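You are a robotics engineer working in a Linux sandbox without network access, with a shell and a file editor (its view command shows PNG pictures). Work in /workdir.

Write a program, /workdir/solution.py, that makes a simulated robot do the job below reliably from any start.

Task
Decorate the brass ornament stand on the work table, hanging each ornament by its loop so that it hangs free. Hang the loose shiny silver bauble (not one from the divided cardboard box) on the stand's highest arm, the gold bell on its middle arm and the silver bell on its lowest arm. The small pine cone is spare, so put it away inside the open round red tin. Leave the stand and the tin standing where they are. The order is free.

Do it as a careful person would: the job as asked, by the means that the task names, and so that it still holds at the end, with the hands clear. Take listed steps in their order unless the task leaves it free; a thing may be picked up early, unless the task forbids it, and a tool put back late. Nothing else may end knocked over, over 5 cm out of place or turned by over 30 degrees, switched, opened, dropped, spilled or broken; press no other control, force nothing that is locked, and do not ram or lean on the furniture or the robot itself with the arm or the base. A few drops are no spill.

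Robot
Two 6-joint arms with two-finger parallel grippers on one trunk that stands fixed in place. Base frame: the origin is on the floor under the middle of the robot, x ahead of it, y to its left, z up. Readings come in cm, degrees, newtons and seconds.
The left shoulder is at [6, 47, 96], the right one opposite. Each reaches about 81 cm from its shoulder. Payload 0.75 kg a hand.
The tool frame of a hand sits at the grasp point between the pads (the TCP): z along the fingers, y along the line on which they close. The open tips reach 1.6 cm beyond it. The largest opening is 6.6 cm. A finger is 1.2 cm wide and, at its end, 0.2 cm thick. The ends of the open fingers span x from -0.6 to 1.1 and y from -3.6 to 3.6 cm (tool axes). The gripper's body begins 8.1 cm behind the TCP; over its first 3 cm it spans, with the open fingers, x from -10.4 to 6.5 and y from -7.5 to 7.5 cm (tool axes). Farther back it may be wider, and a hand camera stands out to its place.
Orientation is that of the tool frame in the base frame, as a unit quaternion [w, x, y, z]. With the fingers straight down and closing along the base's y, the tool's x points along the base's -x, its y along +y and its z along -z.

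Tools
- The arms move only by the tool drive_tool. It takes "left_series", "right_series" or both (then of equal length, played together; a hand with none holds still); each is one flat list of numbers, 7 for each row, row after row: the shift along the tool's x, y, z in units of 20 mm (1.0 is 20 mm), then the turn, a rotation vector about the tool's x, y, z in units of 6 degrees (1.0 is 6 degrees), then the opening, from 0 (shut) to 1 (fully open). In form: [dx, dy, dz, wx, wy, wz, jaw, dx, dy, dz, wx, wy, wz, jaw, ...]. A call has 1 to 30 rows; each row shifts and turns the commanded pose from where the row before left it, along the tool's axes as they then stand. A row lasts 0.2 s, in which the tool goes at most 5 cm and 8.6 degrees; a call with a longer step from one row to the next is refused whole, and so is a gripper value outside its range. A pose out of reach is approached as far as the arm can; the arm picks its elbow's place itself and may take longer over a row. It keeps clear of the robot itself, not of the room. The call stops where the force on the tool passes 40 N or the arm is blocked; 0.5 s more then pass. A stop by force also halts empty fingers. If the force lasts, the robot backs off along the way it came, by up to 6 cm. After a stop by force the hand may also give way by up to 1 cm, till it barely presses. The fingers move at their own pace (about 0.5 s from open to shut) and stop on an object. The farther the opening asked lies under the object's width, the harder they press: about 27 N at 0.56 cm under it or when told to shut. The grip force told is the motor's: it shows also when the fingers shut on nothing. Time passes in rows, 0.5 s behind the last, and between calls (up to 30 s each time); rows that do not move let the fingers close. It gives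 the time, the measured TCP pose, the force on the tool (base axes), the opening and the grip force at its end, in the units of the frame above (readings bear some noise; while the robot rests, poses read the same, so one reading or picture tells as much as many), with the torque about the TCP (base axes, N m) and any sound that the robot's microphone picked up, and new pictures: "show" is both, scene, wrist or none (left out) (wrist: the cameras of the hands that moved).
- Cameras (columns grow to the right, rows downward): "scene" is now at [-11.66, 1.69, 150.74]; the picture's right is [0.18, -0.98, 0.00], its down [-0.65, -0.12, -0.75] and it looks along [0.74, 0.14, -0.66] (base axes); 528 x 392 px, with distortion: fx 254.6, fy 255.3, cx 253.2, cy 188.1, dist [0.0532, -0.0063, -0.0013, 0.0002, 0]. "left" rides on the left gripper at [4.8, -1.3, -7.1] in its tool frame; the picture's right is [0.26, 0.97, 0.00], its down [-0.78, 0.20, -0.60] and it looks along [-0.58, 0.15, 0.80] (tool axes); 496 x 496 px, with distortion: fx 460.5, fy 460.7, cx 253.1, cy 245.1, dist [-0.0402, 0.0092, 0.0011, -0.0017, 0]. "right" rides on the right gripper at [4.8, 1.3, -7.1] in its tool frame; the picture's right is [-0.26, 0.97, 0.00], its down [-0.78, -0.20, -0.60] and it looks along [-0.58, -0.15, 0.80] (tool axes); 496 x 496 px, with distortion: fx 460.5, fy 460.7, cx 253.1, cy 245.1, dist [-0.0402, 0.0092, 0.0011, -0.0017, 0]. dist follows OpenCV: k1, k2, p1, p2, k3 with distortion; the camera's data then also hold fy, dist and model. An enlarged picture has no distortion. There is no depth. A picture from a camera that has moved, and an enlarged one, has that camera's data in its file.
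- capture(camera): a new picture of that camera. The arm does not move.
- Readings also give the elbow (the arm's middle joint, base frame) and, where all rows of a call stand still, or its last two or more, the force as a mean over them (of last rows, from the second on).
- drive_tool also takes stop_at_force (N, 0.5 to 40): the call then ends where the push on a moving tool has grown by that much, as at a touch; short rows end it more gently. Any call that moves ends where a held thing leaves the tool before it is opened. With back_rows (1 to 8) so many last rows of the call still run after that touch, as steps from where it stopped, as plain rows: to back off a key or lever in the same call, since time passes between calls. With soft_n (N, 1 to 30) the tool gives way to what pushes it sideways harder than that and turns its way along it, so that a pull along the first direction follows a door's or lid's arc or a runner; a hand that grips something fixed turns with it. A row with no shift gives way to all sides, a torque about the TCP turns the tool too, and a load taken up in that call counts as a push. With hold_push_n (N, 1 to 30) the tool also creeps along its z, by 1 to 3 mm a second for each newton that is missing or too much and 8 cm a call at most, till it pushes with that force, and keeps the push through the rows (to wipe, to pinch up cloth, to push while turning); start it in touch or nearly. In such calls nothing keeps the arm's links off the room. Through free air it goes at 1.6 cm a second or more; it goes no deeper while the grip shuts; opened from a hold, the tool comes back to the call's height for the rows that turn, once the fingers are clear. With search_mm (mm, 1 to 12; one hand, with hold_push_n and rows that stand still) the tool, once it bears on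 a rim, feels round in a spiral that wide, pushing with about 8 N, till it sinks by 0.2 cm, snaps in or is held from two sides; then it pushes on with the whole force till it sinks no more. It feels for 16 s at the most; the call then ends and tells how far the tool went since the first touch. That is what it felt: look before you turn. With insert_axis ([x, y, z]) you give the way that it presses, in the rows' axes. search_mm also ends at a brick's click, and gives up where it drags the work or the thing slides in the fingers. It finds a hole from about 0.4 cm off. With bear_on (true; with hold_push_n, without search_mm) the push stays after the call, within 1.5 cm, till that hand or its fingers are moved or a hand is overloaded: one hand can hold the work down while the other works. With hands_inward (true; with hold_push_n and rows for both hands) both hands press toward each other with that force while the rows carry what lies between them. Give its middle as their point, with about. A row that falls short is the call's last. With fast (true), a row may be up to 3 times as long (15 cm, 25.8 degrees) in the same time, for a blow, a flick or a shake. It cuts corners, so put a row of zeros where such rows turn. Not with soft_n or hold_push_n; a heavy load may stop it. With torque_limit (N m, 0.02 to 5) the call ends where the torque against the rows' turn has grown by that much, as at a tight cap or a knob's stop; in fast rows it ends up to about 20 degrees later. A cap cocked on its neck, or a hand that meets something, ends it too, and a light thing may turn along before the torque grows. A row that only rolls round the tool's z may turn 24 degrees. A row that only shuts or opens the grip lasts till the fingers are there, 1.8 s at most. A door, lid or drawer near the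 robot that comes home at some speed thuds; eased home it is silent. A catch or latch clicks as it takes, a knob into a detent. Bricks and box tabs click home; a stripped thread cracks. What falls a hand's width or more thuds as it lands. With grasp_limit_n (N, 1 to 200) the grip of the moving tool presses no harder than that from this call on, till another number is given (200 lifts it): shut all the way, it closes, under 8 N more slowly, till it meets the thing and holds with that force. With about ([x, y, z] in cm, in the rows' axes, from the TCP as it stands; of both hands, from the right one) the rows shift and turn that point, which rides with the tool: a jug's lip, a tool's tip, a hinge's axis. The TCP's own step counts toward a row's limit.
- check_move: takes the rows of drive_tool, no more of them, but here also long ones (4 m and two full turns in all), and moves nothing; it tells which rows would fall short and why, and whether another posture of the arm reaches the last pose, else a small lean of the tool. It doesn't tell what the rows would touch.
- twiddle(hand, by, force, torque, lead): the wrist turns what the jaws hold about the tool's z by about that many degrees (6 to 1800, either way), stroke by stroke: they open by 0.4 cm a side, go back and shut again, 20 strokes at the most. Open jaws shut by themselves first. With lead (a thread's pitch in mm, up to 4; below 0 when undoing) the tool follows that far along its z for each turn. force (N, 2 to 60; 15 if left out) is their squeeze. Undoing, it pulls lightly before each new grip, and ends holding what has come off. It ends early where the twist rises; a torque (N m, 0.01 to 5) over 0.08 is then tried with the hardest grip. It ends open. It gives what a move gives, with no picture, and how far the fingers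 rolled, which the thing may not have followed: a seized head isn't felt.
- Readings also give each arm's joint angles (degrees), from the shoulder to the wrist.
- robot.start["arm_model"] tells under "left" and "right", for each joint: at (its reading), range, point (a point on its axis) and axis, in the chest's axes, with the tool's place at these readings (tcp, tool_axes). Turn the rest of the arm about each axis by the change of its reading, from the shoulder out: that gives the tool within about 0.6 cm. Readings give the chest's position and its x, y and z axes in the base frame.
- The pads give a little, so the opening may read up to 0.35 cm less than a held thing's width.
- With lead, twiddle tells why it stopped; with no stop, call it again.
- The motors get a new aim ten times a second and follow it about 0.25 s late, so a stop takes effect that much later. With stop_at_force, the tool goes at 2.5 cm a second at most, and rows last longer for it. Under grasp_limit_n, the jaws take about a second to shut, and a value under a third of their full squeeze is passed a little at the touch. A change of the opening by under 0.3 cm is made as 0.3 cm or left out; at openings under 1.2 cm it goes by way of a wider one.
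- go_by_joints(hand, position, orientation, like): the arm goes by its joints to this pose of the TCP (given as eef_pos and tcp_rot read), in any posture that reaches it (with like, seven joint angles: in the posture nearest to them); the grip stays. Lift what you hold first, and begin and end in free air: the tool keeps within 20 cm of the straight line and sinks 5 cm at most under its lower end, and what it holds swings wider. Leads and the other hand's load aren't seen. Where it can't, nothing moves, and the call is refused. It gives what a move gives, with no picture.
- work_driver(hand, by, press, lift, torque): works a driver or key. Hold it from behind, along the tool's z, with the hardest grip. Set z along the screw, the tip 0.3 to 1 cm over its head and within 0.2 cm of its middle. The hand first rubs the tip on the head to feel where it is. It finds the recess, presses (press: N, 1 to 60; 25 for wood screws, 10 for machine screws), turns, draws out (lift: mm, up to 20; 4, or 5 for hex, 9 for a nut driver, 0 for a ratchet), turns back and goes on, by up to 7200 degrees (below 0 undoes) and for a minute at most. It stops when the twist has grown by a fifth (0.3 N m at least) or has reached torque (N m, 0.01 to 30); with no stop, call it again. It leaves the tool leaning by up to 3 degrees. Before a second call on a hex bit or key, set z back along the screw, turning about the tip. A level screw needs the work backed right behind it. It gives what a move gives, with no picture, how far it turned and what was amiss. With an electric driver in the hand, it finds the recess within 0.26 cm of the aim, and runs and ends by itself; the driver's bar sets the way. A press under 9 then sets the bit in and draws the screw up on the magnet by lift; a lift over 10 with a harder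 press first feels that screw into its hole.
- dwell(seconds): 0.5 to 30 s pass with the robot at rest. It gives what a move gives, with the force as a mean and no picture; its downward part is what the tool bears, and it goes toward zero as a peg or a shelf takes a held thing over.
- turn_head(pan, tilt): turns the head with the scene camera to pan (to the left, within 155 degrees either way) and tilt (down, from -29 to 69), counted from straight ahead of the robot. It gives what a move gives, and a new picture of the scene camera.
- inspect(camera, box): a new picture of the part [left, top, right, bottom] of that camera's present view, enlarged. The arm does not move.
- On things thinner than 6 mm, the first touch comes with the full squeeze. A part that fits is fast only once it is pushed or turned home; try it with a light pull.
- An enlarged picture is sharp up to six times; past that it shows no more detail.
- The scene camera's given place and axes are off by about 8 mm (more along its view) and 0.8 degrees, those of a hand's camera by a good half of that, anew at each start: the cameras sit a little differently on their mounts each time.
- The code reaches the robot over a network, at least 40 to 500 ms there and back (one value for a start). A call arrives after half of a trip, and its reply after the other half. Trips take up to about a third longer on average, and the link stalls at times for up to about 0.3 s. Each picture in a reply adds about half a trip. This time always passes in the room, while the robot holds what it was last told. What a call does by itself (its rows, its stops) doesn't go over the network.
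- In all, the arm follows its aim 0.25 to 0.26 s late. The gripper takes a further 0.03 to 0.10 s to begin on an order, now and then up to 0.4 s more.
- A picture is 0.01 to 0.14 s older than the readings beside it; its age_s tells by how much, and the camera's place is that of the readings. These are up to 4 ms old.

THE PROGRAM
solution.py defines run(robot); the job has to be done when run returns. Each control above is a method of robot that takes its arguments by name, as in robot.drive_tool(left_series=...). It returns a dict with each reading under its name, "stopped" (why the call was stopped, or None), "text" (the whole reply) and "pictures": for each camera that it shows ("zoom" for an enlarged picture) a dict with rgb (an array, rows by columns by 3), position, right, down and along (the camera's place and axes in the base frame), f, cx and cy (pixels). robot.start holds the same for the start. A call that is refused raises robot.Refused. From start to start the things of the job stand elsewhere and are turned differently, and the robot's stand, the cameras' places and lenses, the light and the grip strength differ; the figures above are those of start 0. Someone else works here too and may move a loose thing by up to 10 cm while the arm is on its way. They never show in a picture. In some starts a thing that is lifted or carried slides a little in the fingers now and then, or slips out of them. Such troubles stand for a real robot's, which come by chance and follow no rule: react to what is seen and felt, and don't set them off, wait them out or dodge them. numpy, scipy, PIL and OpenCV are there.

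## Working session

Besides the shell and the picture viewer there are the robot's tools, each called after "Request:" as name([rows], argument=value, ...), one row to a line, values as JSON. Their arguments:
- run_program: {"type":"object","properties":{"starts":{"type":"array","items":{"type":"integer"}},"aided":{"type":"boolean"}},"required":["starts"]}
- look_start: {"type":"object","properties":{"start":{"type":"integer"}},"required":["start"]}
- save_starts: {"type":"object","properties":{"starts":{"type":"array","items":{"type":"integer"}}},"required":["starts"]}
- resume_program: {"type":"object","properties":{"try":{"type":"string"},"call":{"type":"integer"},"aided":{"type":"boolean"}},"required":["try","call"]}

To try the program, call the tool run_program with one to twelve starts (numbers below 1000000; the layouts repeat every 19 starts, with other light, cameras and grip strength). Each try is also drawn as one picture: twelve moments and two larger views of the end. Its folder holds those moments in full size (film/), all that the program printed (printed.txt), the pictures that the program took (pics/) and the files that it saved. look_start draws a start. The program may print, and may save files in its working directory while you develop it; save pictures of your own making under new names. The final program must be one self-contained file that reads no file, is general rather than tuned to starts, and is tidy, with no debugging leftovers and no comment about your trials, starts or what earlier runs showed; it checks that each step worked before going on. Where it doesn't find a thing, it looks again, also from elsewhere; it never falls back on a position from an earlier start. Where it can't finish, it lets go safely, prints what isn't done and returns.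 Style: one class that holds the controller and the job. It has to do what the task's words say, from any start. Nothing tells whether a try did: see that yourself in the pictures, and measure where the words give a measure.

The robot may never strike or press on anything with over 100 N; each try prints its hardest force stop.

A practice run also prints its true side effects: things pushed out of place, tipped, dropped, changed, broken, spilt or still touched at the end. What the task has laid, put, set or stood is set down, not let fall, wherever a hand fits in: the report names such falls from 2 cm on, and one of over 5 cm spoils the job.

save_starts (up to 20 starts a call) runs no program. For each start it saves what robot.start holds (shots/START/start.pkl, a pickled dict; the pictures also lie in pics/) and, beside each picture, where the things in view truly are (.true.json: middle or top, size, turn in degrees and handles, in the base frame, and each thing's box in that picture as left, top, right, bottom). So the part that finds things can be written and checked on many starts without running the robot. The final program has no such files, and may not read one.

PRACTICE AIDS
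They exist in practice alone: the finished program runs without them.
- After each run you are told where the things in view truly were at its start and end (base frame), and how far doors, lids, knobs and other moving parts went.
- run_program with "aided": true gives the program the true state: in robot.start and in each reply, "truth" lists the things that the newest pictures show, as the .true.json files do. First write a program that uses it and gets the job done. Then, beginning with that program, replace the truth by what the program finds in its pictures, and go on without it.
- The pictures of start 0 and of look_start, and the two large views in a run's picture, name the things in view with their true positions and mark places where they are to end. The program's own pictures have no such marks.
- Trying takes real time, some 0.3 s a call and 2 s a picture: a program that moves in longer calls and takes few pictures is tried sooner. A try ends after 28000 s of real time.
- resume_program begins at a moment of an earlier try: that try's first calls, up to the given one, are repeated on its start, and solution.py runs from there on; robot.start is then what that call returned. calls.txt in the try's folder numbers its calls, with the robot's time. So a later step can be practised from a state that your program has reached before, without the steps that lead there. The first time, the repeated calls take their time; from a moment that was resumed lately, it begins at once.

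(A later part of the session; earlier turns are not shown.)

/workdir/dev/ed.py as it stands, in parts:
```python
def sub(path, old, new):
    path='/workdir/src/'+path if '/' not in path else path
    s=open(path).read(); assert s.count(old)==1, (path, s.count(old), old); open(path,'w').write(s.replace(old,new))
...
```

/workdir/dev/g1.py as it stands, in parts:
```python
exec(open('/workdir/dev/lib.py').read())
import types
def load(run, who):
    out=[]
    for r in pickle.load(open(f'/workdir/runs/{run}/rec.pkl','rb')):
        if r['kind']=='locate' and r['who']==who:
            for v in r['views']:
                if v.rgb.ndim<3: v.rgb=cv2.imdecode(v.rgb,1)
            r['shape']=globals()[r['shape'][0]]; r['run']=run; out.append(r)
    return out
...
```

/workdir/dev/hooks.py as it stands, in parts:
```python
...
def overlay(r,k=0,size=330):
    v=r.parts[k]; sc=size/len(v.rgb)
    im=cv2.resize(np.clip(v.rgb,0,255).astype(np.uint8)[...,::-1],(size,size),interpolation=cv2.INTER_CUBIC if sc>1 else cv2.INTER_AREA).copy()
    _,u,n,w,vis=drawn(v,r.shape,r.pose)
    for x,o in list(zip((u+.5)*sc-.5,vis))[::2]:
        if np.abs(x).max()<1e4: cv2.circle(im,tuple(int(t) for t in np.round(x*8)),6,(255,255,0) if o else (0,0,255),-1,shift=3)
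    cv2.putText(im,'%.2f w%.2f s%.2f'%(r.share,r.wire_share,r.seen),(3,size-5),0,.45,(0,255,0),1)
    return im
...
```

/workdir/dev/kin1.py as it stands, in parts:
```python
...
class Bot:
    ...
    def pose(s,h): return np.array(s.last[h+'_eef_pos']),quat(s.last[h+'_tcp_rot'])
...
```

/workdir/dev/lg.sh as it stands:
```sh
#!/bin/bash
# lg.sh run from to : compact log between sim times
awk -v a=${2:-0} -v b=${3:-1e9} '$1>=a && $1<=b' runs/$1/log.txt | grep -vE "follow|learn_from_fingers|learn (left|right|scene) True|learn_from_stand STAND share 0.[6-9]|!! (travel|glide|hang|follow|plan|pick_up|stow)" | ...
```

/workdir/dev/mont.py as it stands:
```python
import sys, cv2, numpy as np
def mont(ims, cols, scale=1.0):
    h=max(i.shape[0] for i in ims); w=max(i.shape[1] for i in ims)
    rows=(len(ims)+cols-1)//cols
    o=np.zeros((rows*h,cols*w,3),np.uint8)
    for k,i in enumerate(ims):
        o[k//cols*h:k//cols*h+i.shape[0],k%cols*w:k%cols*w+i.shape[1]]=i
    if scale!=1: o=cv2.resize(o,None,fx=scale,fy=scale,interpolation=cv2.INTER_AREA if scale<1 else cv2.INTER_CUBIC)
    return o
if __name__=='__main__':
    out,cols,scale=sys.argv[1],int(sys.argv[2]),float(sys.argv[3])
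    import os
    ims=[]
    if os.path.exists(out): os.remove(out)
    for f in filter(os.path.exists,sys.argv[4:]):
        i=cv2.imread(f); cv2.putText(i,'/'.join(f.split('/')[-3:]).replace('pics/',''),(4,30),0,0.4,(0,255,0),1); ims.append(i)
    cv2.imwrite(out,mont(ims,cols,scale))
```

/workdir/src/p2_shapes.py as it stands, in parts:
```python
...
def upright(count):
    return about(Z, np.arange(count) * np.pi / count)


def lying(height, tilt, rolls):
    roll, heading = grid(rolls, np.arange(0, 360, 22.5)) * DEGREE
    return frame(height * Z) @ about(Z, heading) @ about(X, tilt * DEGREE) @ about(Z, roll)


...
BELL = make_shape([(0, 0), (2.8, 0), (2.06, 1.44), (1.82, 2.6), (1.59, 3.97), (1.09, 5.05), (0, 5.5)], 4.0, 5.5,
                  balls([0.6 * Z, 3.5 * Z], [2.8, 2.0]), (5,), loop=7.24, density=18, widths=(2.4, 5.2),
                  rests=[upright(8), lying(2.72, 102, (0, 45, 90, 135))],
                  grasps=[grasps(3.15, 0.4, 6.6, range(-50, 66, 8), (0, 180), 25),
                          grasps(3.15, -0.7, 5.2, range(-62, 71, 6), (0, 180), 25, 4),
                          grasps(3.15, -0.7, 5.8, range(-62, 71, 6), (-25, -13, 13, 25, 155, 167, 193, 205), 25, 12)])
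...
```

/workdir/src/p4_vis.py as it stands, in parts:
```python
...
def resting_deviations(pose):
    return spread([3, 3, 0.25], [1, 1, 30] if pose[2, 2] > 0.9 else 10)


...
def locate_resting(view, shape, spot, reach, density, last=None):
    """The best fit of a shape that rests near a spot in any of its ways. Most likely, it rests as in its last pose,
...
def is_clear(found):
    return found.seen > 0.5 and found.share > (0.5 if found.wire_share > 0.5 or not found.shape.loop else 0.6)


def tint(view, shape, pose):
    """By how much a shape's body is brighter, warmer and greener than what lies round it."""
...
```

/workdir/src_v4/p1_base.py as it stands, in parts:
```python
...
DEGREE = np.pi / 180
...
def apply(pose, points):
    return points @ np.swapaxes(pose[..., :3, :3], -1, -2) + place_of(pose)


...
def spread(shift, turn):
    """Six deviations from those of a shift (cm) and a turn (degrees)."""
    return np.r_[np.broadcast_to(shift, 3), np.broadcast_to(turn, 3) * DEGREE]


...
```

View /workdir/v/m.png

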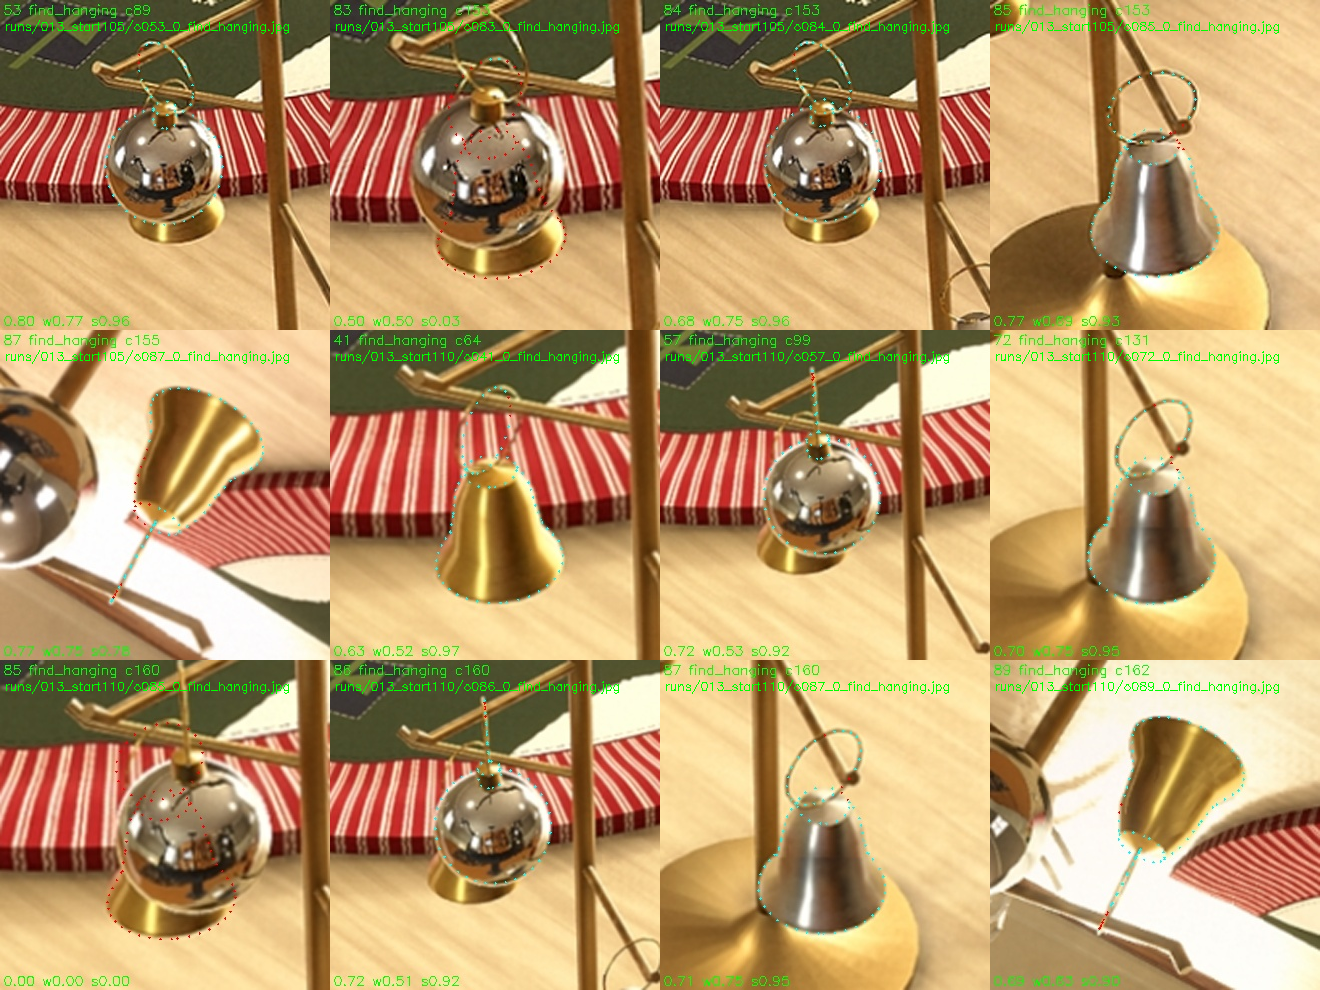

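Request:
run_program(starts=[112,113,114,115,116,117,118,119,120,121,122,123])

```text
start 112: the program ran to its end; ended at 394 s after 158 calls; force stops 0; side effects: none; picture: runs/014_start112/film.png
truly, at the start (base frame, cm): shiny silver bauble middle [76.4, 28.3, 78.1], turned 135.0 degrees; top arm of the stand top [55.9, 10.6, 109.2], turned -135.0 degrees; gold bell ornament middle [66.0, 21.5, 80.6], turned 141.0 degrees; middle arm of the stand top [63.2, 12.2, 102.2], turned 160.0 degrees; silver bell ornament middle [46.0, 0.7, 80.6], turned 135.0 degrees; low arm of the stand top [54.2, 3.3, 96.2], turned -70.0 degrees; pine cone ornament middle [41.6, -8.4, 81.0], turned 123.0 degrees; round tin middle [57.2, -17.7, 78.7], turned -33.0 degrees
truly, at the end (base frame, cm): shiny silver bauble middle [55.1, 11.1, 104.2], turned 41.0 degrees; top arm of the stand top [55.7, 10.6, 109.2], turned -134.0 degrees; gold bell ornament middle [63.1, 12.4, 98.0], turned 127.0 degrees; middle arm of the stand top [63.0, 12.3, 102.2], turned 161.0 degrees; silver bell ornament middle [53.6, 3.0, 92.0], turned 148.0 degrees; low arm of the stand top [54.2, 3.2, 96.2], turned -69.0 degrees; pine cone ornament middle [57.1, -17.7, 81.4], turned 106.0 degrees; round tin middle [57.2, -17.7, 78.7], turned -33.0 degrees
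truly, parts that move: right back drawer slides from 0 (shut) to 320 (open) mm: 0 at the start, 0 to 0 on the way, 0 at the end

start 113: the program ran to its end; ended at 385 s after 149 calls; force stops 0; side effects: none; picture: runs/014_start113/film.png
truly, at the start (base frame, cm): shiny silver bauble middle [76.4, 28.3, 78.1], turned 135.0 degrees; top arm of the stand top [55.9, 10.6, 109.2], turned -135.0 degrees; gold bell ornament middle [65.1, 19.8, 80.6], turned 135.0 degrees; middle arm of the stand top [63.2, 12.2, 102.2], turned 160.0 degrees; silver bell ornament middle [46.0, 0.7, 80.6], turned 135.0 degrees; low arm of the stand top [54.2, 3.3, 96.2], turned -70.0 degrees; pine cone ornament middle [45.5, -11.8, 81.0], turned 53.0 degrees; round tin middle [57.1, -16.7, 78.7], turned 103.0 degrees
truly, at the end (base frame, cm): shiny silver bauble middle [55.6, 10.8, 104.2], turned 60.0 degrees; top arm of the stand top [55.9, 10.6, 109.2], turned -135.0 degrees; gold bell ornament middle [63.0, 11.6, 98.0], turned 139.0 degrees; middle arm of the stand top [63.2, 12.2, 102.2], turned 160.0 degrees; silver bell ornament middle [53.5, 3.0, 92.0], turned 109.0 degrees; low arm of the stand top [54.2, 3.3, 96.2], turned -70.0 degrees; pine cone ornament middle [57.0, -16.8, 81.4], turned 80.0 degrees; round tin middle [57.1, -16.7, 78.7], turned 103.0 degrees
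truly, parts that move: right back drawer slides from 0 (shut) to 320 (open) mm: 0 at the start, 0 to 0 on the way, 0 at the end

start 114: the program ran to its end; ended at 402 s after 154 calls; force stops 0; side effects: none; picture: runs/014_start114/film.png
truly, at the start (base frame, cm): shiny silver bauble middle [69.3, 21.3, 78.1], turned 135.0 degrees; top arm of the stand top [48.8, 3.5, 109.2], turned -135.0 degrees; gold bell ornament middle [56.9, 15.7, 80.6], turned 132.0 degrees; middle arm of the stand top [56.1, 5.2, 102.2], turned 160.0 degrees; silver bell ornament middle [38.9, -6.4, 80.6], turned 135.0 degrees; low arm of the stand top [47.2, -3.8, 96.2], turned -70.0 degrees; pine cone ornament middle [36.3, -13.1, 81.0], turned -46.0 degrees; round tin middle [59.0, -19.5, 78.7], turned -41.0 degrees
truly, at the end (base frame, cm): shiny silver bauble middle [48.8, 3.5, 104.2], turned 53.0 degrees; top arm of the stand top [48.8, 3.5, 109.2], turned -135.0 degrees; gold bell ornament middle [56.2, 5.3, 98.0], turned 142.0 degrees; middle arm of the stand top [56.1, 5.2, 102.2], turned 160.0 degrees; silver bell ornament middle [47.2, -3.8, 92.0], turned 137.0 degrees; low arm of the stand top [47.2, -3.8, 96.2], turned -70.0 degrees; pine cone ornament middle [58.9, -19.4, 81.4], turned -40.0 degrees; round tin middle [59.0, -19.5, 78.7], turned -41.0 degrees
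truly, parts that move: right back drawer slides from 0 (shut) to 320 (open) mm: 0 at the start, 0 to 0 on the way, 0 at the end

start 115: the program ran to its end; ended at 454 s after 156 calls; force stops 0; side effects: none; picture: runs/014_start115/film.png
truly, at the start (base frame, cm): shiny silver bauble middle [76.4, 28.3, 78.1], turned 135.0 degrees; top arm of the stand top [55.9, 10.6, 109.2], turned -135.0 degrees; gold bell ornament middle [69.2, 18.5, 80.6], turned 126.0 degrees; middle arm of the stand top [63.2, 12.2, 102.2], turned 160.0 degrees; silver bell ornament middle [46.0, 0.7, 80.6], turned 135.0 degrees; low arm of the stand top [54.2, 3.3, 96.2], turned -70.0 degrees; pine cone ornament middle [48.5, -7.6, 81.0], turned -40.0 degrees; round tin middle [68.0, -15.4, 78.7], turned 118.0 degrees
truly, at the end (base frame, cm): shiny silver bauble middle [55.6, 10.7, 104.5], turned 64.0 degrees; top arm of the stand top [55.9, 10.6, 109.2], turned -135.0 degrees; gold bell ornament middle [62.9, 11.3, 98.0], turned 137.0 degrees; middle arm of the stand top [63.2, 12.2, 102.2], turned 160.0 degrees; silver bell ornament middle [54.0, 3.2, 92.0], turned 108.0 degrees; low arm of the stand top [54.2, 3.3, 96.2], turned -70.0 degrees; pine cone ornament middle [67.9, -15.5, 81.4], turned -17.0 degrees; round tin middle [68.0, -15.4, 78.7], turned 119.0 degrees
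truly, parts that move: right back drawer slides from 0 (shut) to 320 (open) mm: 0 at the start, 0 to 0 on the way, 0 at the end

start 116: the program ran to its end; ended at 416 s after 151 calls; force stops 0; side effects: none; picture: runs/014_start116/film.png
truly, at the start (base frame, cm): shiny silver bauble middle [76.4, 28.3, 78.1], turned 135.0 degrees; top arm of the stand top [55.9, 10.6, 109.2], turned -135.0 degrees; gold bell ornament middle [65.1, 19.8, 80.6], turned 135.0 degrees; middle arm of the stand top [63.2, 12.2, 102.2], turned 160.0 degrees; silver bell ornament middle [48.1, -2.0, 80.6], turned -51.0 degrees; low arm of the stand top [54.2, 3.3, 96.2], turned -70.0 degrees; pine cone ornament middle [43.8, -9.9, 81.0], turned 135.0 degrees; round tin middle [56.7, -21.8, 78.7], turned 140.0 degrees
truly, at the end (base frame, cm): shiny silver bauble middle [55.7, 10.8, 104.2], turned 51.0 degrees; top arm of the stand top [55.8, 10.6, 109.2], turned -135.0 degrees; gold bell ornament middle [62.9, 11.5, 98.0], turned 133.0 degrees; middle arm of the stand top [63.2, 12.2, 102.2], turned 160.0 degrees; silver bell ornament middle [54.0, 3.2, 92.0], turned -50.0 degrees; low arm of the stand top [54.2, 3.3, 96.2], turned -70.0 degrees; pine cone ornament middle [56.6, -21.6, 81.4], turned 102.0 degrees; round tin middle [56.7, -21.8, 78.7], turned 140.0 degrees
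truly, parts that move: right back drawer slides from 0 (shut) to 320 (open) mm: 0 at the start, 0 to 0 on the way, 0 at the end

start 117: the program ran to its end; ended at 468 s after 179 calls; force stops 0; side effects: none; picture: runs/014_start117/film.png
truly, at the start (base frame, cm): shiny silver bauble middle [69.3, 21.3, 78.1], turned 135.0 degrees; top arm of the stand top [48.8, 3.5, 109.2], turned -135.0 degrees; gold bell ornament middle [58.0, 12.7, 80.6], turned 135.0 degrees; middle arm of the stand top [56.1, 5.2, 102.2], turned 160.0 degrees; silver bell ornament middle [39.2, -8.4, 80.6], turned -116.0 degrees; low arm of the stand top [47.2, -3.8, 96.2], turned -70.0 degrees; pine cone ornament middle [35.9, -17.0, 81.0], turned -51.0 degrees; round tin middle [53.3, -24.6, 78.7], turned -95.0 degrees
truly, at the end (base frame, cm): shiny silver bauble middle [49.1, 4.2, 104.2], turned 51.0 degrees; top arm of the stand top [49.3, 4.0, 109.2], turned -136.0 degrees; gold bell ornament middle [56.8, 5.8, 98.0], turned 141.0 degrees; middle arm of the stand top [56.7, 5.5, 102.2], turned 159.0 degrees; silver bell ornament middle [47.5, -3.4, 92.0], turned -82.0 degrees; low arm of the stand top [47.6, -3.3, 96.2], turned -71.0 degrees; pine cone ornament middle [52.9, -24.6, 81.4], turned -80.0 degrees; round tin middle [53.3, -24.6, 78.7], turned -95.0 degrees
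truly, parts that move: right back drawer slides from 0 (shut) to 320 (open) mm: 0 at the start, 0 to 0 on the way, 0 at the end
pine cone: the right arm stopped: stopped in row 9 (right hand): the held thing left the tool; the commanded pose is now the measured one

start 118: the program ran to its end; ended at 451 s after 168 calls; force stops 0; side effects: none; picture: runs/014_start118/film.png
truly, at the start (base frame, cm): shiny silver bauble middle [72.9, 24.8, 78.1], turned 135.0 degrees; top arm of the stand top [52.3, 7.1, 109.2], turned -135.0 degrees; gold bell ornament middle [64.7, 15.9, 80.6], turned -50.0 degrees; middle arm of the stand top [59.7, 8.7, 102.2], turned 160.0 degrees; silver bell ornament middle [44.1, -6.2, 80.6], turned 170.0 degrees; low arm of the stand top [50.7, -0.3, 96.2], turned -70.0 degrees; pine cone ornament middle [40.3, -13.4, 81.0], turned 135.0 degrees; round tin middle [51.3, -21.0, 78.7], turned 50.0 degrees
truly, at the end (base frame, cm): shiny silver bauble middle [51.8, 7.1, 104.2], turned 57.0 degrees; top arm of the stand top [51.9, 7.0, 109.2], turned -133.0 degrees; gold bell ornament middle [59.1, 8.8, 98.0], turned -25.0 degrees; middle arm of the stand top [59.2, 8.9, 102.2], turned 162.0 degrees; silver bell ornament middle [50.1, -0.5, 92.0], turned -87.0 degrees; low arm of the stand top [50.5, -0.4, 96.2], turned -68.0 degrees; pine cone ornament middle [51.2, -20.7, 81.4], turned 100.0 degrees; round tin middle [51.3, -21.0, 78.7], turned 50.0 degrees
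truly, parts that move: right back drawer slides from 0 (shut) to 320 (open) mm: 0 at the start, 0 to 0 on the way, 0 at the end
pine cone: the right arm stopped: stopped in row 7 (right hand): the held thing left the tool; the commanded pose is now the measured one

start 119: the program ran to its end; ended at 820 s after 218 calls; force stops 0; side effects: none; picture: runs/014_start119/film.png
truly, at the start (base frame, cm): shiny silver bauble middle [69.3, 21.3, 78.1], turned 135.0 degrees; top arm of the stand top [48.8, 3.5, 109.2], turned -135.0 degrees; gold bell ornament middle [58.0, 12.7, 80.6], turned 135.0 degrees; middle arm of the stand top [56.1, 5.2, 102.2], turned 160.0 degrees; silver bell ornament middle [38.5, -7.2, 80.6], turned 68.0 degrees; low arm of the stand top [47.2, -3.8, 96.2], turned -70.0 degrees; pine cone ornament middle [34.9, -14.4, 81.0], turned -133.0 degrees; round tin middle [47.7, -24.0, 78.7], turned 11.0 degrees
truly, at the end (base frame, cm): shiny silver bauble middle [48.8, 3.6, 104.2], turned 29.0 degrees; top arm of the stand top [48.8, 3.5, 109.2], turned -135.0 degrees; gold bell ornament middle [59.3, 7.0, 81.0], turned 92.0 degrees; middle arm of the stand top [56.1, 5.2, 102.2], turned 160.0 degrees; silver bell ornament middle [46.7, -4.0, 92.0], turned 138.0 degrees; low arm of the stand top [47.2, -3.8, 96.2], turned -70.0 degrees; pine cone ornament middle [47.9, -23.9, 81.4], turned -160.0 degrees; round tin middle [47.7, -24.0, 78.7], turned 11.0 degrees
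truly, parts that move: right back drawer slides from 0 (shut) to 320 (open) mm: 0 at the start, 0 to 0 on the way, 0 at the end
gold bell: the left arm stopped: stopped in row 8 (left hand): the held thing left the tool; the commanded pose is now the measured one
gold bell: the left arm stopped: stopped in row 30 (left hand): the held thing left the tool; the commanded pose is now the measured one
gold bell: the gold bell is not where it was
Not done: the gold bell is not seen on the middle arm.

start 120: the program ran to its end; ended at 378 s after 146 calls; force stops 0; side effects: none; picture: runs/014_start120/film.png
truly, at the start (base frame, cm): shiny silver bauble middle [65.8, 17.7, 78.1], turned 135.0 degrees; top arm of the stand top [45.3, 0.0, 109.2], turned -135.0 degrees; gold bell ornament middle [54.4, 9.2, 80.6], turned 135.0 degrees; middle arm of the stand top [52.6, 1.6, 102.2], turned 160.0 degrees; silver bell ornament middle [35.4, -9.9, 80.6], turned 135.0 degrees; low arm of the stand top [43.6, -7.3, 96.2], turned -70.0 degrees; pine cone ornament middle [30.5, -19.0, 81.0], turned -37.0 degrees; round tin middle [43.1, -26.0, 78.7], turned -7.0 degrees; brass ornament stand middle [49.0, -3.7, 95.2], turned -45.0 degrees
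truly, at the end (base frame, cm): shiny silver bauble middle [45.0, 0.8, 104.2], turned 40.0 degrees; top arm of the stand top [45.5, 0.2, 109.2], turned -136.0 degrees; gold bell ornament middle [53.0, 2.0, 98.0], turned 141.0 degrees; middle arm of the stand top [52.9, 1.8, 102.2], turned 159.0 degrees; silver bell ornament middle [44.0, -7.0, 92.0], turned 134.0 degrees; low arm of the stand top [43.8, -7.1, 96.2], turned -71.0 degrees; pine cone ornament middle [51.8, -25.4, 81.4], turned -39.0 degrees; round tin middle [51.8, -25.5, 78.7], turned -9.0 degrees
truly, parts that move: right back drawer slides from 0 (shut) to 320 (open) mm: 0 at the start, 0 to 0 on the way, 0 at the end

start 121: the program ran to its end; ended at 399 s after 152 calls; force stops 0; side effects: none; picture: runs/014_start121/film.png
truly, at the start (base frame, cm): shiny silver bauble middle [76.4, 28.3, 78.1], turned 135.0 degrees; top arm of the stand top [55.9, 10.6, 109.2], turned -135.0 degrees; gold bell ornament middle [65.1, 19.8, 80.6], turned 135.0 degrees; middle arm of the stand top [63.2, 12.2, 102.2], turned 160.0 degrees; silver bell ornament middle [45.8, -1.1, 80.6], turned -170.0 degrees; low arm of the stand top [54.2, 3.3, 96.2], turned -70.0 degrees; pine cone ornament middle [42.0, -9.1, 81.0], turned -30.0 degrees; round tin middle [65.1, -22.3, 78.7], turned 35.0 degrees
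truly, at the end (base frame, cm): shiny silver bauble middle [55.8, 10.6, 104.2], turned 53.0 degrees; top arm of the stand top [55.8, 10.6, 109.2], turned -135.0 degrees; gold bell ornament middle [62.8, 11.5, 98.0], turned 131.0 degrees; middle arm of the stand top [63.1, 12.3, 102.2], turned 160.0 degrees; silver bell ornament middle [53.5, 3.0, 92.0], turned -98.0 degrees; low arm of the stand top [54.2, 3.2, 96.2], turned -70.0 degrees; pine cone ornament middle [65.0, -22.4, 81.4], turned -21.0 degrees; round tin middle [65.1, -22.3, 78.7], turned 35.0 degrees
truly, parts that move: right back drawer slides from 0 (shut) to 320 (open) mm: 0 at the start, 0 to 0 on the way, 0 at the end

start 122: the program ran to its end; ended at 435 s after 157 calls; force stops 0; side effects: none; picture: runs/014_start122/film.png
truly, at the start (base frame, cm): shiny silver bauble middle [76.4, 28.3, 78.1], turned 135.0 degrees; top arm of the stand top [55.9, 10.6, 109.2], turned -135.0 degrees; gold bell ornament middle [65.1, 22.6, 80.6], turned -129.0 degrees; middle arm of the stand top [63.2, 12.2, 102.2], turned 160.0 degrees; silver bell ornament middle [46.0, 0.7, 80.6], turned 135.0 degrees; low arm of the stand top [54.2, 3.3, 96.2], turned -70.0 degrees; pine cone ornament middle [48.2, -6.9, 81.0], turned -119.0 degrees; round tin middle [65.3, -16.8, 78.7], turned 83.0 degrees
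truly, at the end (base frame, cm): shiny silver bauble middle [55.5, 10.9, 104.2], turned 58.0 degrees; top arm of the stand top [55.9, 10.6, 109.2], turned -135.0 degrees; gold bell ornament middle [63.5, 12.9, 98.0], turned 162.0 degrees; middle arm of the stand top [63.2, 12.2, 102.2], turned 160.0 degrees; silver bell ornament middle [53.9, 3.1, 92.0], turned 118.0 degrees; low arm of the stand top [54.2, 3.3, 96.2], turned -70.0 degrees; pine cone ornament middle [65.2, -16.6, 81.4], turned -141.0 degrees; round tin middle [65.3, -16.8, 78.7], turned 83.0 degrees
truly, parts that move: right back drawer slides from 0 (shut) to 320 (open) mm: 0 at the start, 0 to 0 on the way, 0 at the end

start 123: the program ran to its end; ended at 385 s after 147 calls; force stops 0; side effects: none; picture: runs/014_start123/film.png
truly, at the start (base frame, cm): shiny silver bauble middle [69.3, 21.3, 78.1], turned 135.0 degrees; top arm of the stand top [48.8, 3.5, 109.2], turned -135.0 degrees; gold bell ornament middle [58.0, 12.7, 80.6], turned 135.0 degrees; middle arm of the stand top [56.1, 5.2, 102.2], turned 160.0 degrees; silver bell ornament middle [39.0, -8.6, 80.6], turned 29.0 degrees; low arm of the stand top [47.2, -3.8, 96.2], turned -70.0 degrees; pine cone ornament middle [35.4, -15.0, 81.0], turned -49.0 degrees; round tin middle [55.6, -20.6, 78.7], turned 53.0 degrees; brass ornament stand middle [52.5, -0.2, 95.2], turned -45.0 degrees
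truly, at the end (base frame, cm): shiny silver bauble middle [48.7, 3.4, 104.2], turned 43.0 degrees; top arm of the stand top [48.6, 3.5, 109.2], turned -134.0 degrees; gold bell ornament middle [55.9, 5.2, 98.0], turned 139.0 degrees; middle arm of the stand top [55.9, 5.2, 102.2], turned 161.0 degrees; silver bell ornament middle [46.5, -4.1, 92.0], turned 112.0 degrees; low arm of the stand top [47.1, -3.9, 96.2], turned -69.0 degrees; pine cone ornament middle [55.8, -20.3, 81.4], turned -78.0 degrees; round tin middle [55.6, -20.6, 78.7], turned 53.0 degrees
truly, parts that move: right back drawer slides from 0 (shut) to 320 (open) mm: 0 at the start, 0 to 0 on the way, 0 at the end
```

```bash
cd /workdir; W=175 dev/lg.sh 014_start119 80 420 | grep -v "confirm \(TIN\|CONE\|BAUBLE\)" | head -90
```

```text
98.1 c27 23 confirm BELL 0.70 w0.84 s1.00 n 1 at [58.76 12.85 76.12] axis [-0.01 -0.01 1]
98.1 c27 25 confirm BELL 0.76 w0.80 s1.00 n 1 at [39.16 -7.18 76.15] axis [-0.01 -0 1]
98.1 c27 surveyed [('tin', 'seen'), ('gold bell', 'seen'), ('silver bauble', 'seen'), ('silver bell', 'seen'), ('pine cone', 'seen')]
98.1 c27 handle gold bell
98.1 c27 plan gold bell left True cost 3.6 | pick head -81 pitch 38 | goal head -76 pitch 38 tilt 0 yaw 20 q [23 56 66 61 48 -103] [31 42 57 44 50 -68] cpu 0.2
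113.6 c30 27 go_and_see BELL 0.74 w0.72 s1.00 n 1 at [58.35 12.52 75.43] axis [0 0 1]
113.6 c30 plan gold bell left True cost 3.7 | pick head -79 pitch 38 | goal head -76 pitch 38 tilt 0 yaw 20 q [23 56 68 64 46 -104] [31 42 57 44 50 -68] cpu 0.2
126.4 c32 watch right [-17.54 -16.62 29.56]
126.4 c32 pick_up left gold bell
126.4 c33 28 pick_up BELL 0.64 w0.71 s0.80 n 1 d [0.2 0.2 0.2 -0.5 -0.7 -0.6]
129.5 c35 29 pick_up BELL 0.72 w0.80 s0.82 n 1 d [-0.1 0.1 0 -0.8 -0.4 -0.3]
136.9 c37 jaw left 0 -> 3.68 12.1
140.2 c38 STOPPED drive_tool stopped in row 8 (left hand): the held thing left the tool; the commanded pose is now the measured one | clock: 140.2 left_eef_pos: [57.18, 11.36,
140.2 c38 !! handle the left arm stopped: stopped in row 8 (left hand): the held thing left the tool; the commanded pose is now the measured one
142.3 c39 jaw left 0 -> 0.06 24.9
142.3 c39 let_go left gold bell
144.9 c40 jaw left 6.6 -> 6.58 0.0
158.7 c47 33 confirm BELL 0.76 w0.80 s1.00 n 1 at [39.15 -7.15 76.17] axis [-0.01 -0 1]
158.7 c47 35 search BELL 0.71 w0.85 s1.00 n 1 scene spots 101 at [58.96 10.96 76.11] axis [-0 -0.01 1] tint [-0.66 0.46 0.12]
158.7 c47 surveyed [('tin', 'seen'), ('gold bell', 'seen'), ('silver bauble', 'seen'), ('silver bell', 'seen'), ('pine cone', 'seen')]
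158.7 c47 handle gold bell
158.7 c47 plan gold bell left True cost 9.0 | pick head -80 pitch 38 | goal head -65 pitch 31 tilt 10 yaw 39 q [25 58 63 60 47 -98] [33 37 71 56 33 -64] cpu 0.3
174.8 c49 36 go_and_see BELL 0.74 w0.77 s1.00 n 1 at [59.21 10.75 75.65] axis [-0.01 0 1]
174.8 c49 plan gold bell left True cost 9.6 | pick head -80 pitch 38 | goal head -65 pitch 31 tilt 10 yaw 39 q [24 59 62 62 47 -100] [33 37 71 56 33 -64] cpu 0.3
189.9 c52 watch right [2.74 -24 29.56]
189.9 c52 pick_up left gold bell
189.9 c53 37 pick_up BELL 0.63 w0.58 s0.77 n 1 d [-0.4 0.3 0 -0.1 1.2 2.1]
192.9 c55 38 pick_up BELL 0.68 w0.71 s0.81 n 1 d [-0 -0 0 -0.9 -0.7 0.9]
202.0 c58 jaw left 0 -> 3.63 11.8
205.0 c59 hang left gold bell
215.1 c61 STOPPED drive_tool stopped in row 30 (left hand): the held thing left the tool; the commanded pose is now the measured one | clock: 215.1 left_eef_pos: [63.33, 13.32
215.1 c61 !! handle the left arm stopped: stopped in row 30 (left hand): the held thing left the tool; the commanded pose is now the measured one
217.2 c62 jaw left 0 -> 0.0 19.8
217.2 c62 let_go left gold bell
219.8 c63 jaw left 6.6 -> 6.59 0.0
235.8 c71 43 confirm BELL 0.77 w0.80 s1.00 n 1 at [39.18 -7.12 76.13] axis [-0.01 -0 1]
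235.8 c71 45 search BELL NONE scene spots 101
235.8 c71 46 search BELL NONE scene spots 101
256.8 c73 48 search BELL NONE left spots 101
256.8 c73 49 search BELL NONE left spots 101
271.8 c76 51 search BELL 0.74 w0.00 s0.52 n 1 right spots 101 at [60.28 7.58 75.99] axis [0 0 1] tint [-0.41 0.28 0.07]
279.5 c77 surveyed [('tin', 'seen'), ('gold bell', 'seen'), ('silver bauble', 'seen'), ('silver bell', 'seen'), ('pine cone', 'seen')]
279.5 c77 handle gold bell
279.5 c77 plan gold bell left True cost 8.1 | pick head -15 pitch 30 | goal head -80 pitch 30 tilt 0 yaw 0 q [44 56 73 -106 24 118] [29 43 60 58 51 -83] cpu 0.2
287.9 c80 52 go_and_see BELL 0.37 w0.31 s1.00 n 1 at [60.73 6.85 75.61] axis [-0 0.01 1]
287.9 c80 !! handle the gold bell is not where it was
298.1 c86 55 confirm BELL 0.41 w0.62 s1.00 n 1 at [60.44 7.43 76.02] axis [-0 0.01 1]
298.1 c86 57 confirm BELL 0.77 w0.80 s1.00 n 1 at [39.17 -7.11 76.08] axis [-0.02 -0 1]
298.1 c86 59 search BELL NONE scene spots 101
298.1 c86 60 search BELL NONE scene spots 101
320.8 c88 62 confirm BELL 0.49 w0.35 s1.00 n 1 at [58.49 8.02 79.09] axis [0.64 -0.7 -0.32]
320.8 c88 63 search BELL NONE left spots 101
320.8 c88 64 search BELL NONE left spots 101
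337.0 c91 66 confirm BELL 0.77 w0.00 s0.52 n 1 at [60.28 7.52 75.98] axis [0 0.01 1]
343.5 c92 surveyed [('tin', 'seen'), ('gold bell', 'seen'), ('silver bauble', 'seen'), ('silver bell', 'seen'), ('pine cone', 'seen')]
343.5 c92 handle silver bauble
343.5 c92 plan silver bauble left True cost 7.7 | pick head 4 pitch 41 | goal head -87 pitch -46 tilt 14 yaw 0 q [28 64 50 -51 30 67] [35 55 75 142 99 157] cpu 0.3
350.4 c94 67 go_and_see BAUBLE 0.78 w0.80 s1.00 n 1 at [71.74 23.28 78.81] axis [0.77 0.51 -0.39]
350.4 c94 plan silver bauble left True cost 7.8 | pick head 3 pitch 39 | goal head -87 pitch -46 tilt 14 yaw 0 q [28 62 54 -59 27 79] [35 55 75 142 99 157] cpu 0.2
366.2 c96 watch right [-31.03 5.66 40.23]
366.2 c96 pick_up left silver bauble
366.2 c97 68 pick_up BAUBLE 0.65 w0.00 s0.88 n 1 d [0.2 0.1 -0 0 0 0]
375.1 c102 69 pick_up BAUBLE 0.70 w0.00 s1.00 n 1 d [-0.1 -0.1 0.1 -0 0 -0]
382.5 c104 jaw left 0 -> 5.54 12.2
385.5 c105 hang left silver bauble
404.7 c110 72 measure_grip BAUBLE 0.74 w0.74 s0.83 n 1 d [0.8 0.1 -0.3 -0.1 -1.9 0.4]
404.7 c110 grip True change [0.65 0.14 -0.29 0.4 -1.05 1.59] loop in arm [13.19 -0.54 -0.37]
408.1 c112 74 measure_grip BAUBLE 0.73 w0.71 s0.83 n 1 d [0 0 0 0.2 0.6 0.6]
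408.1 c112 grip True change [0.06 0.04 0.02 -0.22 0.84 0.01] loop in arm [13.3 -0.09 0.28]
414.4 c114 76 measure_grip BAUBLE 0.70 w0.76 s0.81 n 1 d [-0.4 -0 0.1 0.1 0.2 -1.5]
414.4 c114 grip True change [-0.39 -0.19 0.08 0.61 -0.71 -1.25] loop in arm [7.64 0.44 0.37]
418.4 c115 let_go left silver bauble
```

```bash
cd /workdir; python3 dev/mont.py v/m.png 4 1 runs/014_start119/o05[125]_0*.jpg runs/014_start119/o06[26]_0*.jpg; W=150 dev/lg.sh 014_start119 420 900 | grep -E "BELL|gold|survey" | grep -v "39\.[12]" | head -50
```

```text
443.6 c124 79 confirm BELL 0.42 w0.17 s1.00 n 1 at [60.14 6.47 76.03] axis [-0 0.02 1]
443.6 c124 83 search BELL NONE scene spots 101
443.6 c124 84 search BELL NONE scene spots 101
466.5 c126 86 confirm BELL 0.48 w0.32 s1.00 n 1 at [58.5 8.06 79.1] axis [0.63 -0.7 -0.32]
466.5 c126 87 search BELL NONE left spots 101
466.5 c126 88 search BELL NONE left spots 101
482.9 c129 90 confirm BELL 0.74 w0.00 s0.51 n 1 at [60.25 7.5 76.02] axis [0 0.01 1]
489.5 c130 surveyed [('tin', 'seen'), ('gold bell', 'seen'), ('silver bauble', 'done'), ('silver bell', 'seen'), ('pine cone', 'seen')]
514.8 c137 92 pick_up BELL 0.68 w0.82 s0.77 n 1 d [-0 0.1 -0 0 0.4 -0.7]
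517.9 c139 93 pick_up BELL 0.69 w0.83 s0.79 n 1 d [-0 0.1 0 0.8 -0.1 -0.2]
540.2 c146 96 measure_grip BELL 0.68 w0.76 s0.82 n 1 d [-0.2 0.4 -0.2 -2 -2.3 5.5]
546.4 c149 98 measure_grip BELL 0.63 w0.68 s0.83 n 1 d [-0.1 0.1 0.1 0.9 0.6 0.1]
551.6 c151 100 measure_grip BELL 0.73 w0.61 s0.74 n 1 d [-0.2 0.7 -0.2 0.4 2.4 1]
579.4 c162 103 confirm BELL 0.44 w0.31 s1.00 n 1 at [60.37 6.74 76.06] axis [-0 0.02 1]
579.4 c162 104 find_hanging BELL 0.79 w0.79 s0.97 n 1 d [-3.1 -1.2 0 -1.8 -2.6 77.6]
579.4 c162 106 search BELL NONE scene spots 101
579.4 c162 107 search BELL NONE scene spots 101
601.5 c164 109 confirm BELL 0.36 w0.32 s1.00 n 1 at [59.53 6.81 75.93] axis [0.01 0.01 1]
601.5 c164 110 search BELL NONE left spots 101
601.5 c164 111 search BELL NONE left spots 101
616.9 c167 113 confirm BELL 0.74 w0.00 s0.29 n 1 at [60.19 7.52 75.99] axis [0.01 0.01 1]
616.9 c167 114 search BELL NONE right spots 101
616.9 c167 115 search BELL NONE right spots 101
632.4 c170 117 confirm BELL 0.41 w0.37 s0.89 n 1 at [59.9 6.17 76] axis [0 0.01 1]
632.4 c170 118 search BELL NONE left spots 101
632.4 c170 119 search BELL NONE left spots 101
647.8 c173 121 confirm BELL 0.00 w0.00 s0.00 n 1 at [60.25 7.5 76.03] axis [0 0.01 1]
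647.8 c173 122 search BELL NONE right spots 101
647.8 c173 123 search BELL NONE right spots 101
656.5 c174 124 confirm BELL 0.45 w0.34 s1.00 n 1 at [60.33 6.72 76.09] axis [0.01 0.02 1]
656.5 c174 125 search BELL NONE scene spots 101
656.5 c174 126 search BELL NONE scene spots 101
656.5 c174 surveyed [('tin', 'seen'), ('gold bell', None), ('silver bell', 'done'), ('pine cone', 'seen')]
736.5 c202 136 search BELL NONE scene spots 101
736.5 c202 137 search BELL NONE scene spots 101
754.7 c204 139 search BELL NONE left spots 101
754.7 c204 140 search BELL NONE left spots 101
770.1 c207 142 search BELL NONE right spots 101
770.1 c207 143 search BELL NONE right spots 101
784.5 c210 145 search BELL NONE left spots 101
784.5 c210 146 search BELL NONE left spots 101
799.0 c213 148 search BELL NONE right spots 101
799.0 c213 149 search BELL NONE right spots 101
806.8 c214 150 search BELL NONE scene spots 101
806.8 c214 151 search BELL NONE scene spots 101
806.8 c214 surveyed [('tin', 'seen'), ('gold bell', None), ('pine cone', 'done')]
806.8 c218 155 find_hanging BELL 0.78 w0.77 s0.96 n 1 d [-3.1 -1.2 0 -1.7 -2.6 77.7]
806.8 c218 surveyed [('tin', 'seen'), ('silver bauble', 'done'), ('silver bell', 'done'), ('pine cone', 'done')]
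```

View /workdir/v/m.png

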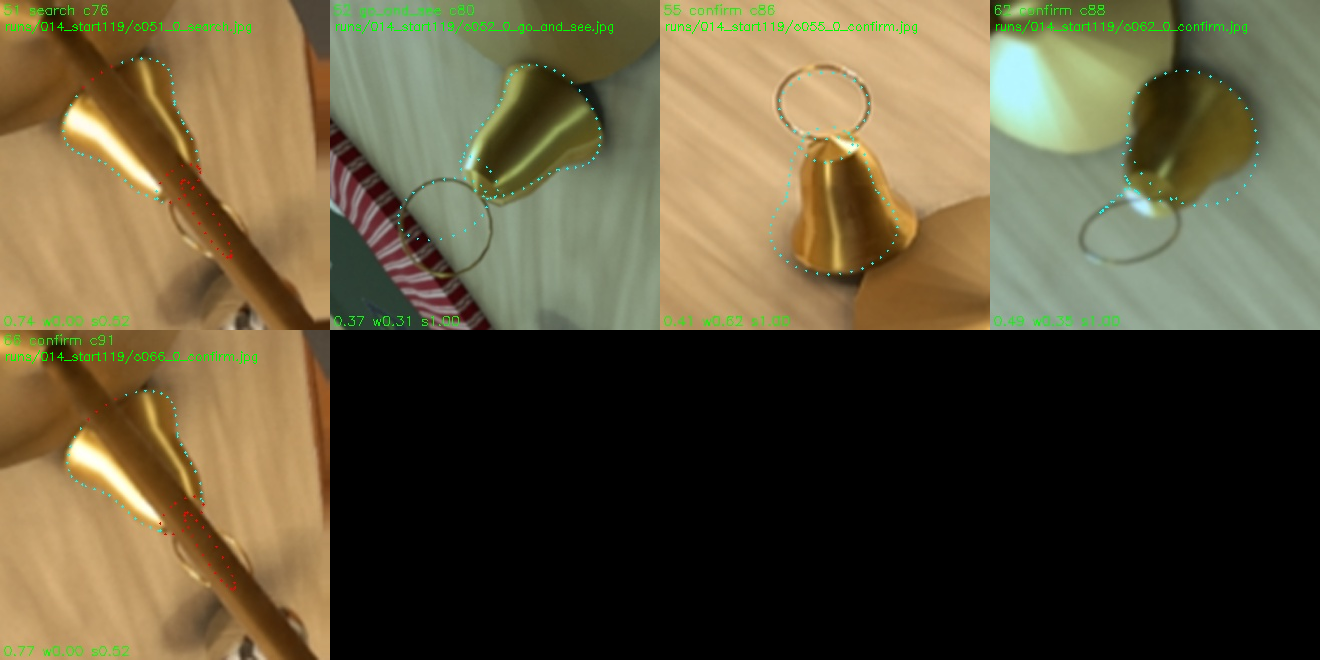

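```bash
cd /workdir; cat dev/drops.py; cat > /tmp/e3.py <<'E'
import sys; sys.path.insert(0,'/workdir/dev')
from ed import sub, between
sub('p2_shapes.py','''rests=[upright(8), lying(2.72, 102, (0, 45, 90, 135))],''','''rests=[upright(8), tilted(2.72, 102, (0, 45, 90, 135)), tilted(0.5, 11, (0, 60, 120))],''')
s=open('/workdir/src/p2_shapes.py').read().replace('lying(','tilted('); open('/workdir/src/p2_shapes.py','w').write(s)
sub('p4_vis.py','''    return spread([3, 3, 0.25], [1, 1, 30] if pose[2, 2] > 0.9 else 10)
''','''    """How far a thing may be from a resting pose in which it stands, leans on something or lies."""
    if pose[2, 2] > np.cos(5 * DEGREE):
        return spread([3, 3, 0.25], [1, 1, 30])
    return spread([3, 3, 0.3], [5, 5, 30]) if pose[2, 2] > 0.9 else spread([3, 3, 0.25], 10)
''')
E
python3 /tmp/e3.py; cat > dev/g6.py <<'E'
exec(open('/workdir/dev/g1.py').read().split("if __name__")[0])
ims=[]
for who in ('go_and_see','confirm'):
    for r in load('014_start119',who):
        if r['shape'] is BELL and r['n']>50 and r['args'][0][0]>55:
            a=r['args']; t=time.time(); f=locate_resting(r['views'][0],BELL,*a)
            print(r['n'],r['views'][0].camera,'%.2f w%.2f s%.2f'%(f.share,f.wire_share,f.seen),apply(f.pose,4.6*Z),f.pose[:3,2],is_clear(f),tint(r['views'][0],BELL,f.pose),'%.1fs'%(time.time()-t))
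            ims.append(overlay(f))
while len(ims)%4: ims.append(0*ims[0])
cv2.imwrite('/workdir/v/m.png',np.vstack([np.hstack(ims[i:i+4]) for i in range(0,len(ims),4)])[:660])
E
OMP_NUM_THREADS=1 timeout 300 python3 dev/g6.py
```

```text
# ======== dev only: lets things fall on purpose, to practise picking them up again
_follow = Decorator.follow
def _dropping(self, hand, path, pace, *a):
    if not hasattr(self, 'drops'):
        R = np.random.default_rng(int(abs(sum(self.robot.start['left_eef_pos'])) * 1000))
        names = [['gold bell'], ['silver bell'], ['gold bell', 'pine cone'], ['silver bell', 'silver bauble']][R.integers(4)]
        self.drops = {n: (1.5, R.uniform(0.7, 1)) if R.random() < 0.4 or 'bauble' in n else (CARRY_PACE, R.uniform(0.2, 1)) for n in names}
    thing = self.held[hand]
    if thing and thing.name in self.drops and pace == self.drops[thing.name][0] and self.opening(hand) > 1:
        share = self.drops.pop(thing.name)[1]
        _follow(self, hand, path[:max(1, int(share * len(path)))], pace)
        log('DROP', thing.name, place_of(self.tool(hand)))
        self.set_jaw(hand, FULL_OPENING); self.set_jaw(hand, 0)
        raise RuntimeError('let fall on purpose')
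    return _follow(self, hand, path, pace, *a)
Decorator.follow = _dropping
52 left 0.70 w0.63 s1.00 [60.27  7.23 80.64] [0.04 0.14 0.99] True [-0.42  0.35  0.11] 1.6s
55 scene 0.75 w0.77 s1.00 [60.26  7.12 80.87] [0.06 0.14 0.99] True [-0.57  0.37  0.11] 1.1s
62 left 0.78 w0.71 s1.00 [60.41  6.77 80.43] [0.09 0.16 0.98] True [-0.72  0.49  0.13] 1.1s
66 right 0.77 w0.00 s0.52 [60.28  7.56 80.58] [0.   0.01 1.  ] True [-0.43  0.28  0.07] 1.1s
79 scene 0.76 w0.76 s1.00 [60.22  7.12 80.9 ] [0.06 0.14 0.99] True [-0.57  0.37  0.11] 1.1s
86 left 0.76 w0.70 s1.00 [60.21  6.98 80.73] [0.08 0.17 0.98] True [-0.73  0.49  0.13] 1.1s
90 right 0.74 w0.00 s0.51 [60.26  7.54 80.62] [0.   0.01 1.  ] True [-0.46  0.29  0.07] 1.1s
103 scene 0.75 w0.77 s1.00 [60.13  6.99 80.9 ] [0.06 0.14 0.99] True [-0.58  0.37  0.11] 1.1s
109 left 0.78 w0.70 s1.00 [60.31  6.69 80.51] [0.09 0.16 0.98] True [-0.72  0.51  0.13] 1.1s
113 right 0.74 w0.00 s0.29 [60.21  7.56 80.59] [0.01 0.01 1.  ] False [-0.48  0.29  0.07] 1.1s
117 left 0.83 w0.69 s0.98 [60.03  6.74 80.74] [0.08 0.17 0.98] True [-0.68  0.53  0.14] 1.2s
121 right 0.00 w0.00 s0.00 [60.26  7.54 80.63] [0.   0.01 1.  ] False [-0.12 -0.18 -0.03] 0.7s
124 scene 0.76 w0.77 s1.00 [60.13  6.99 80.9 ] [0.06 0.14 0.99] True [-0.58  0.37  0.11] 1.2s
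```

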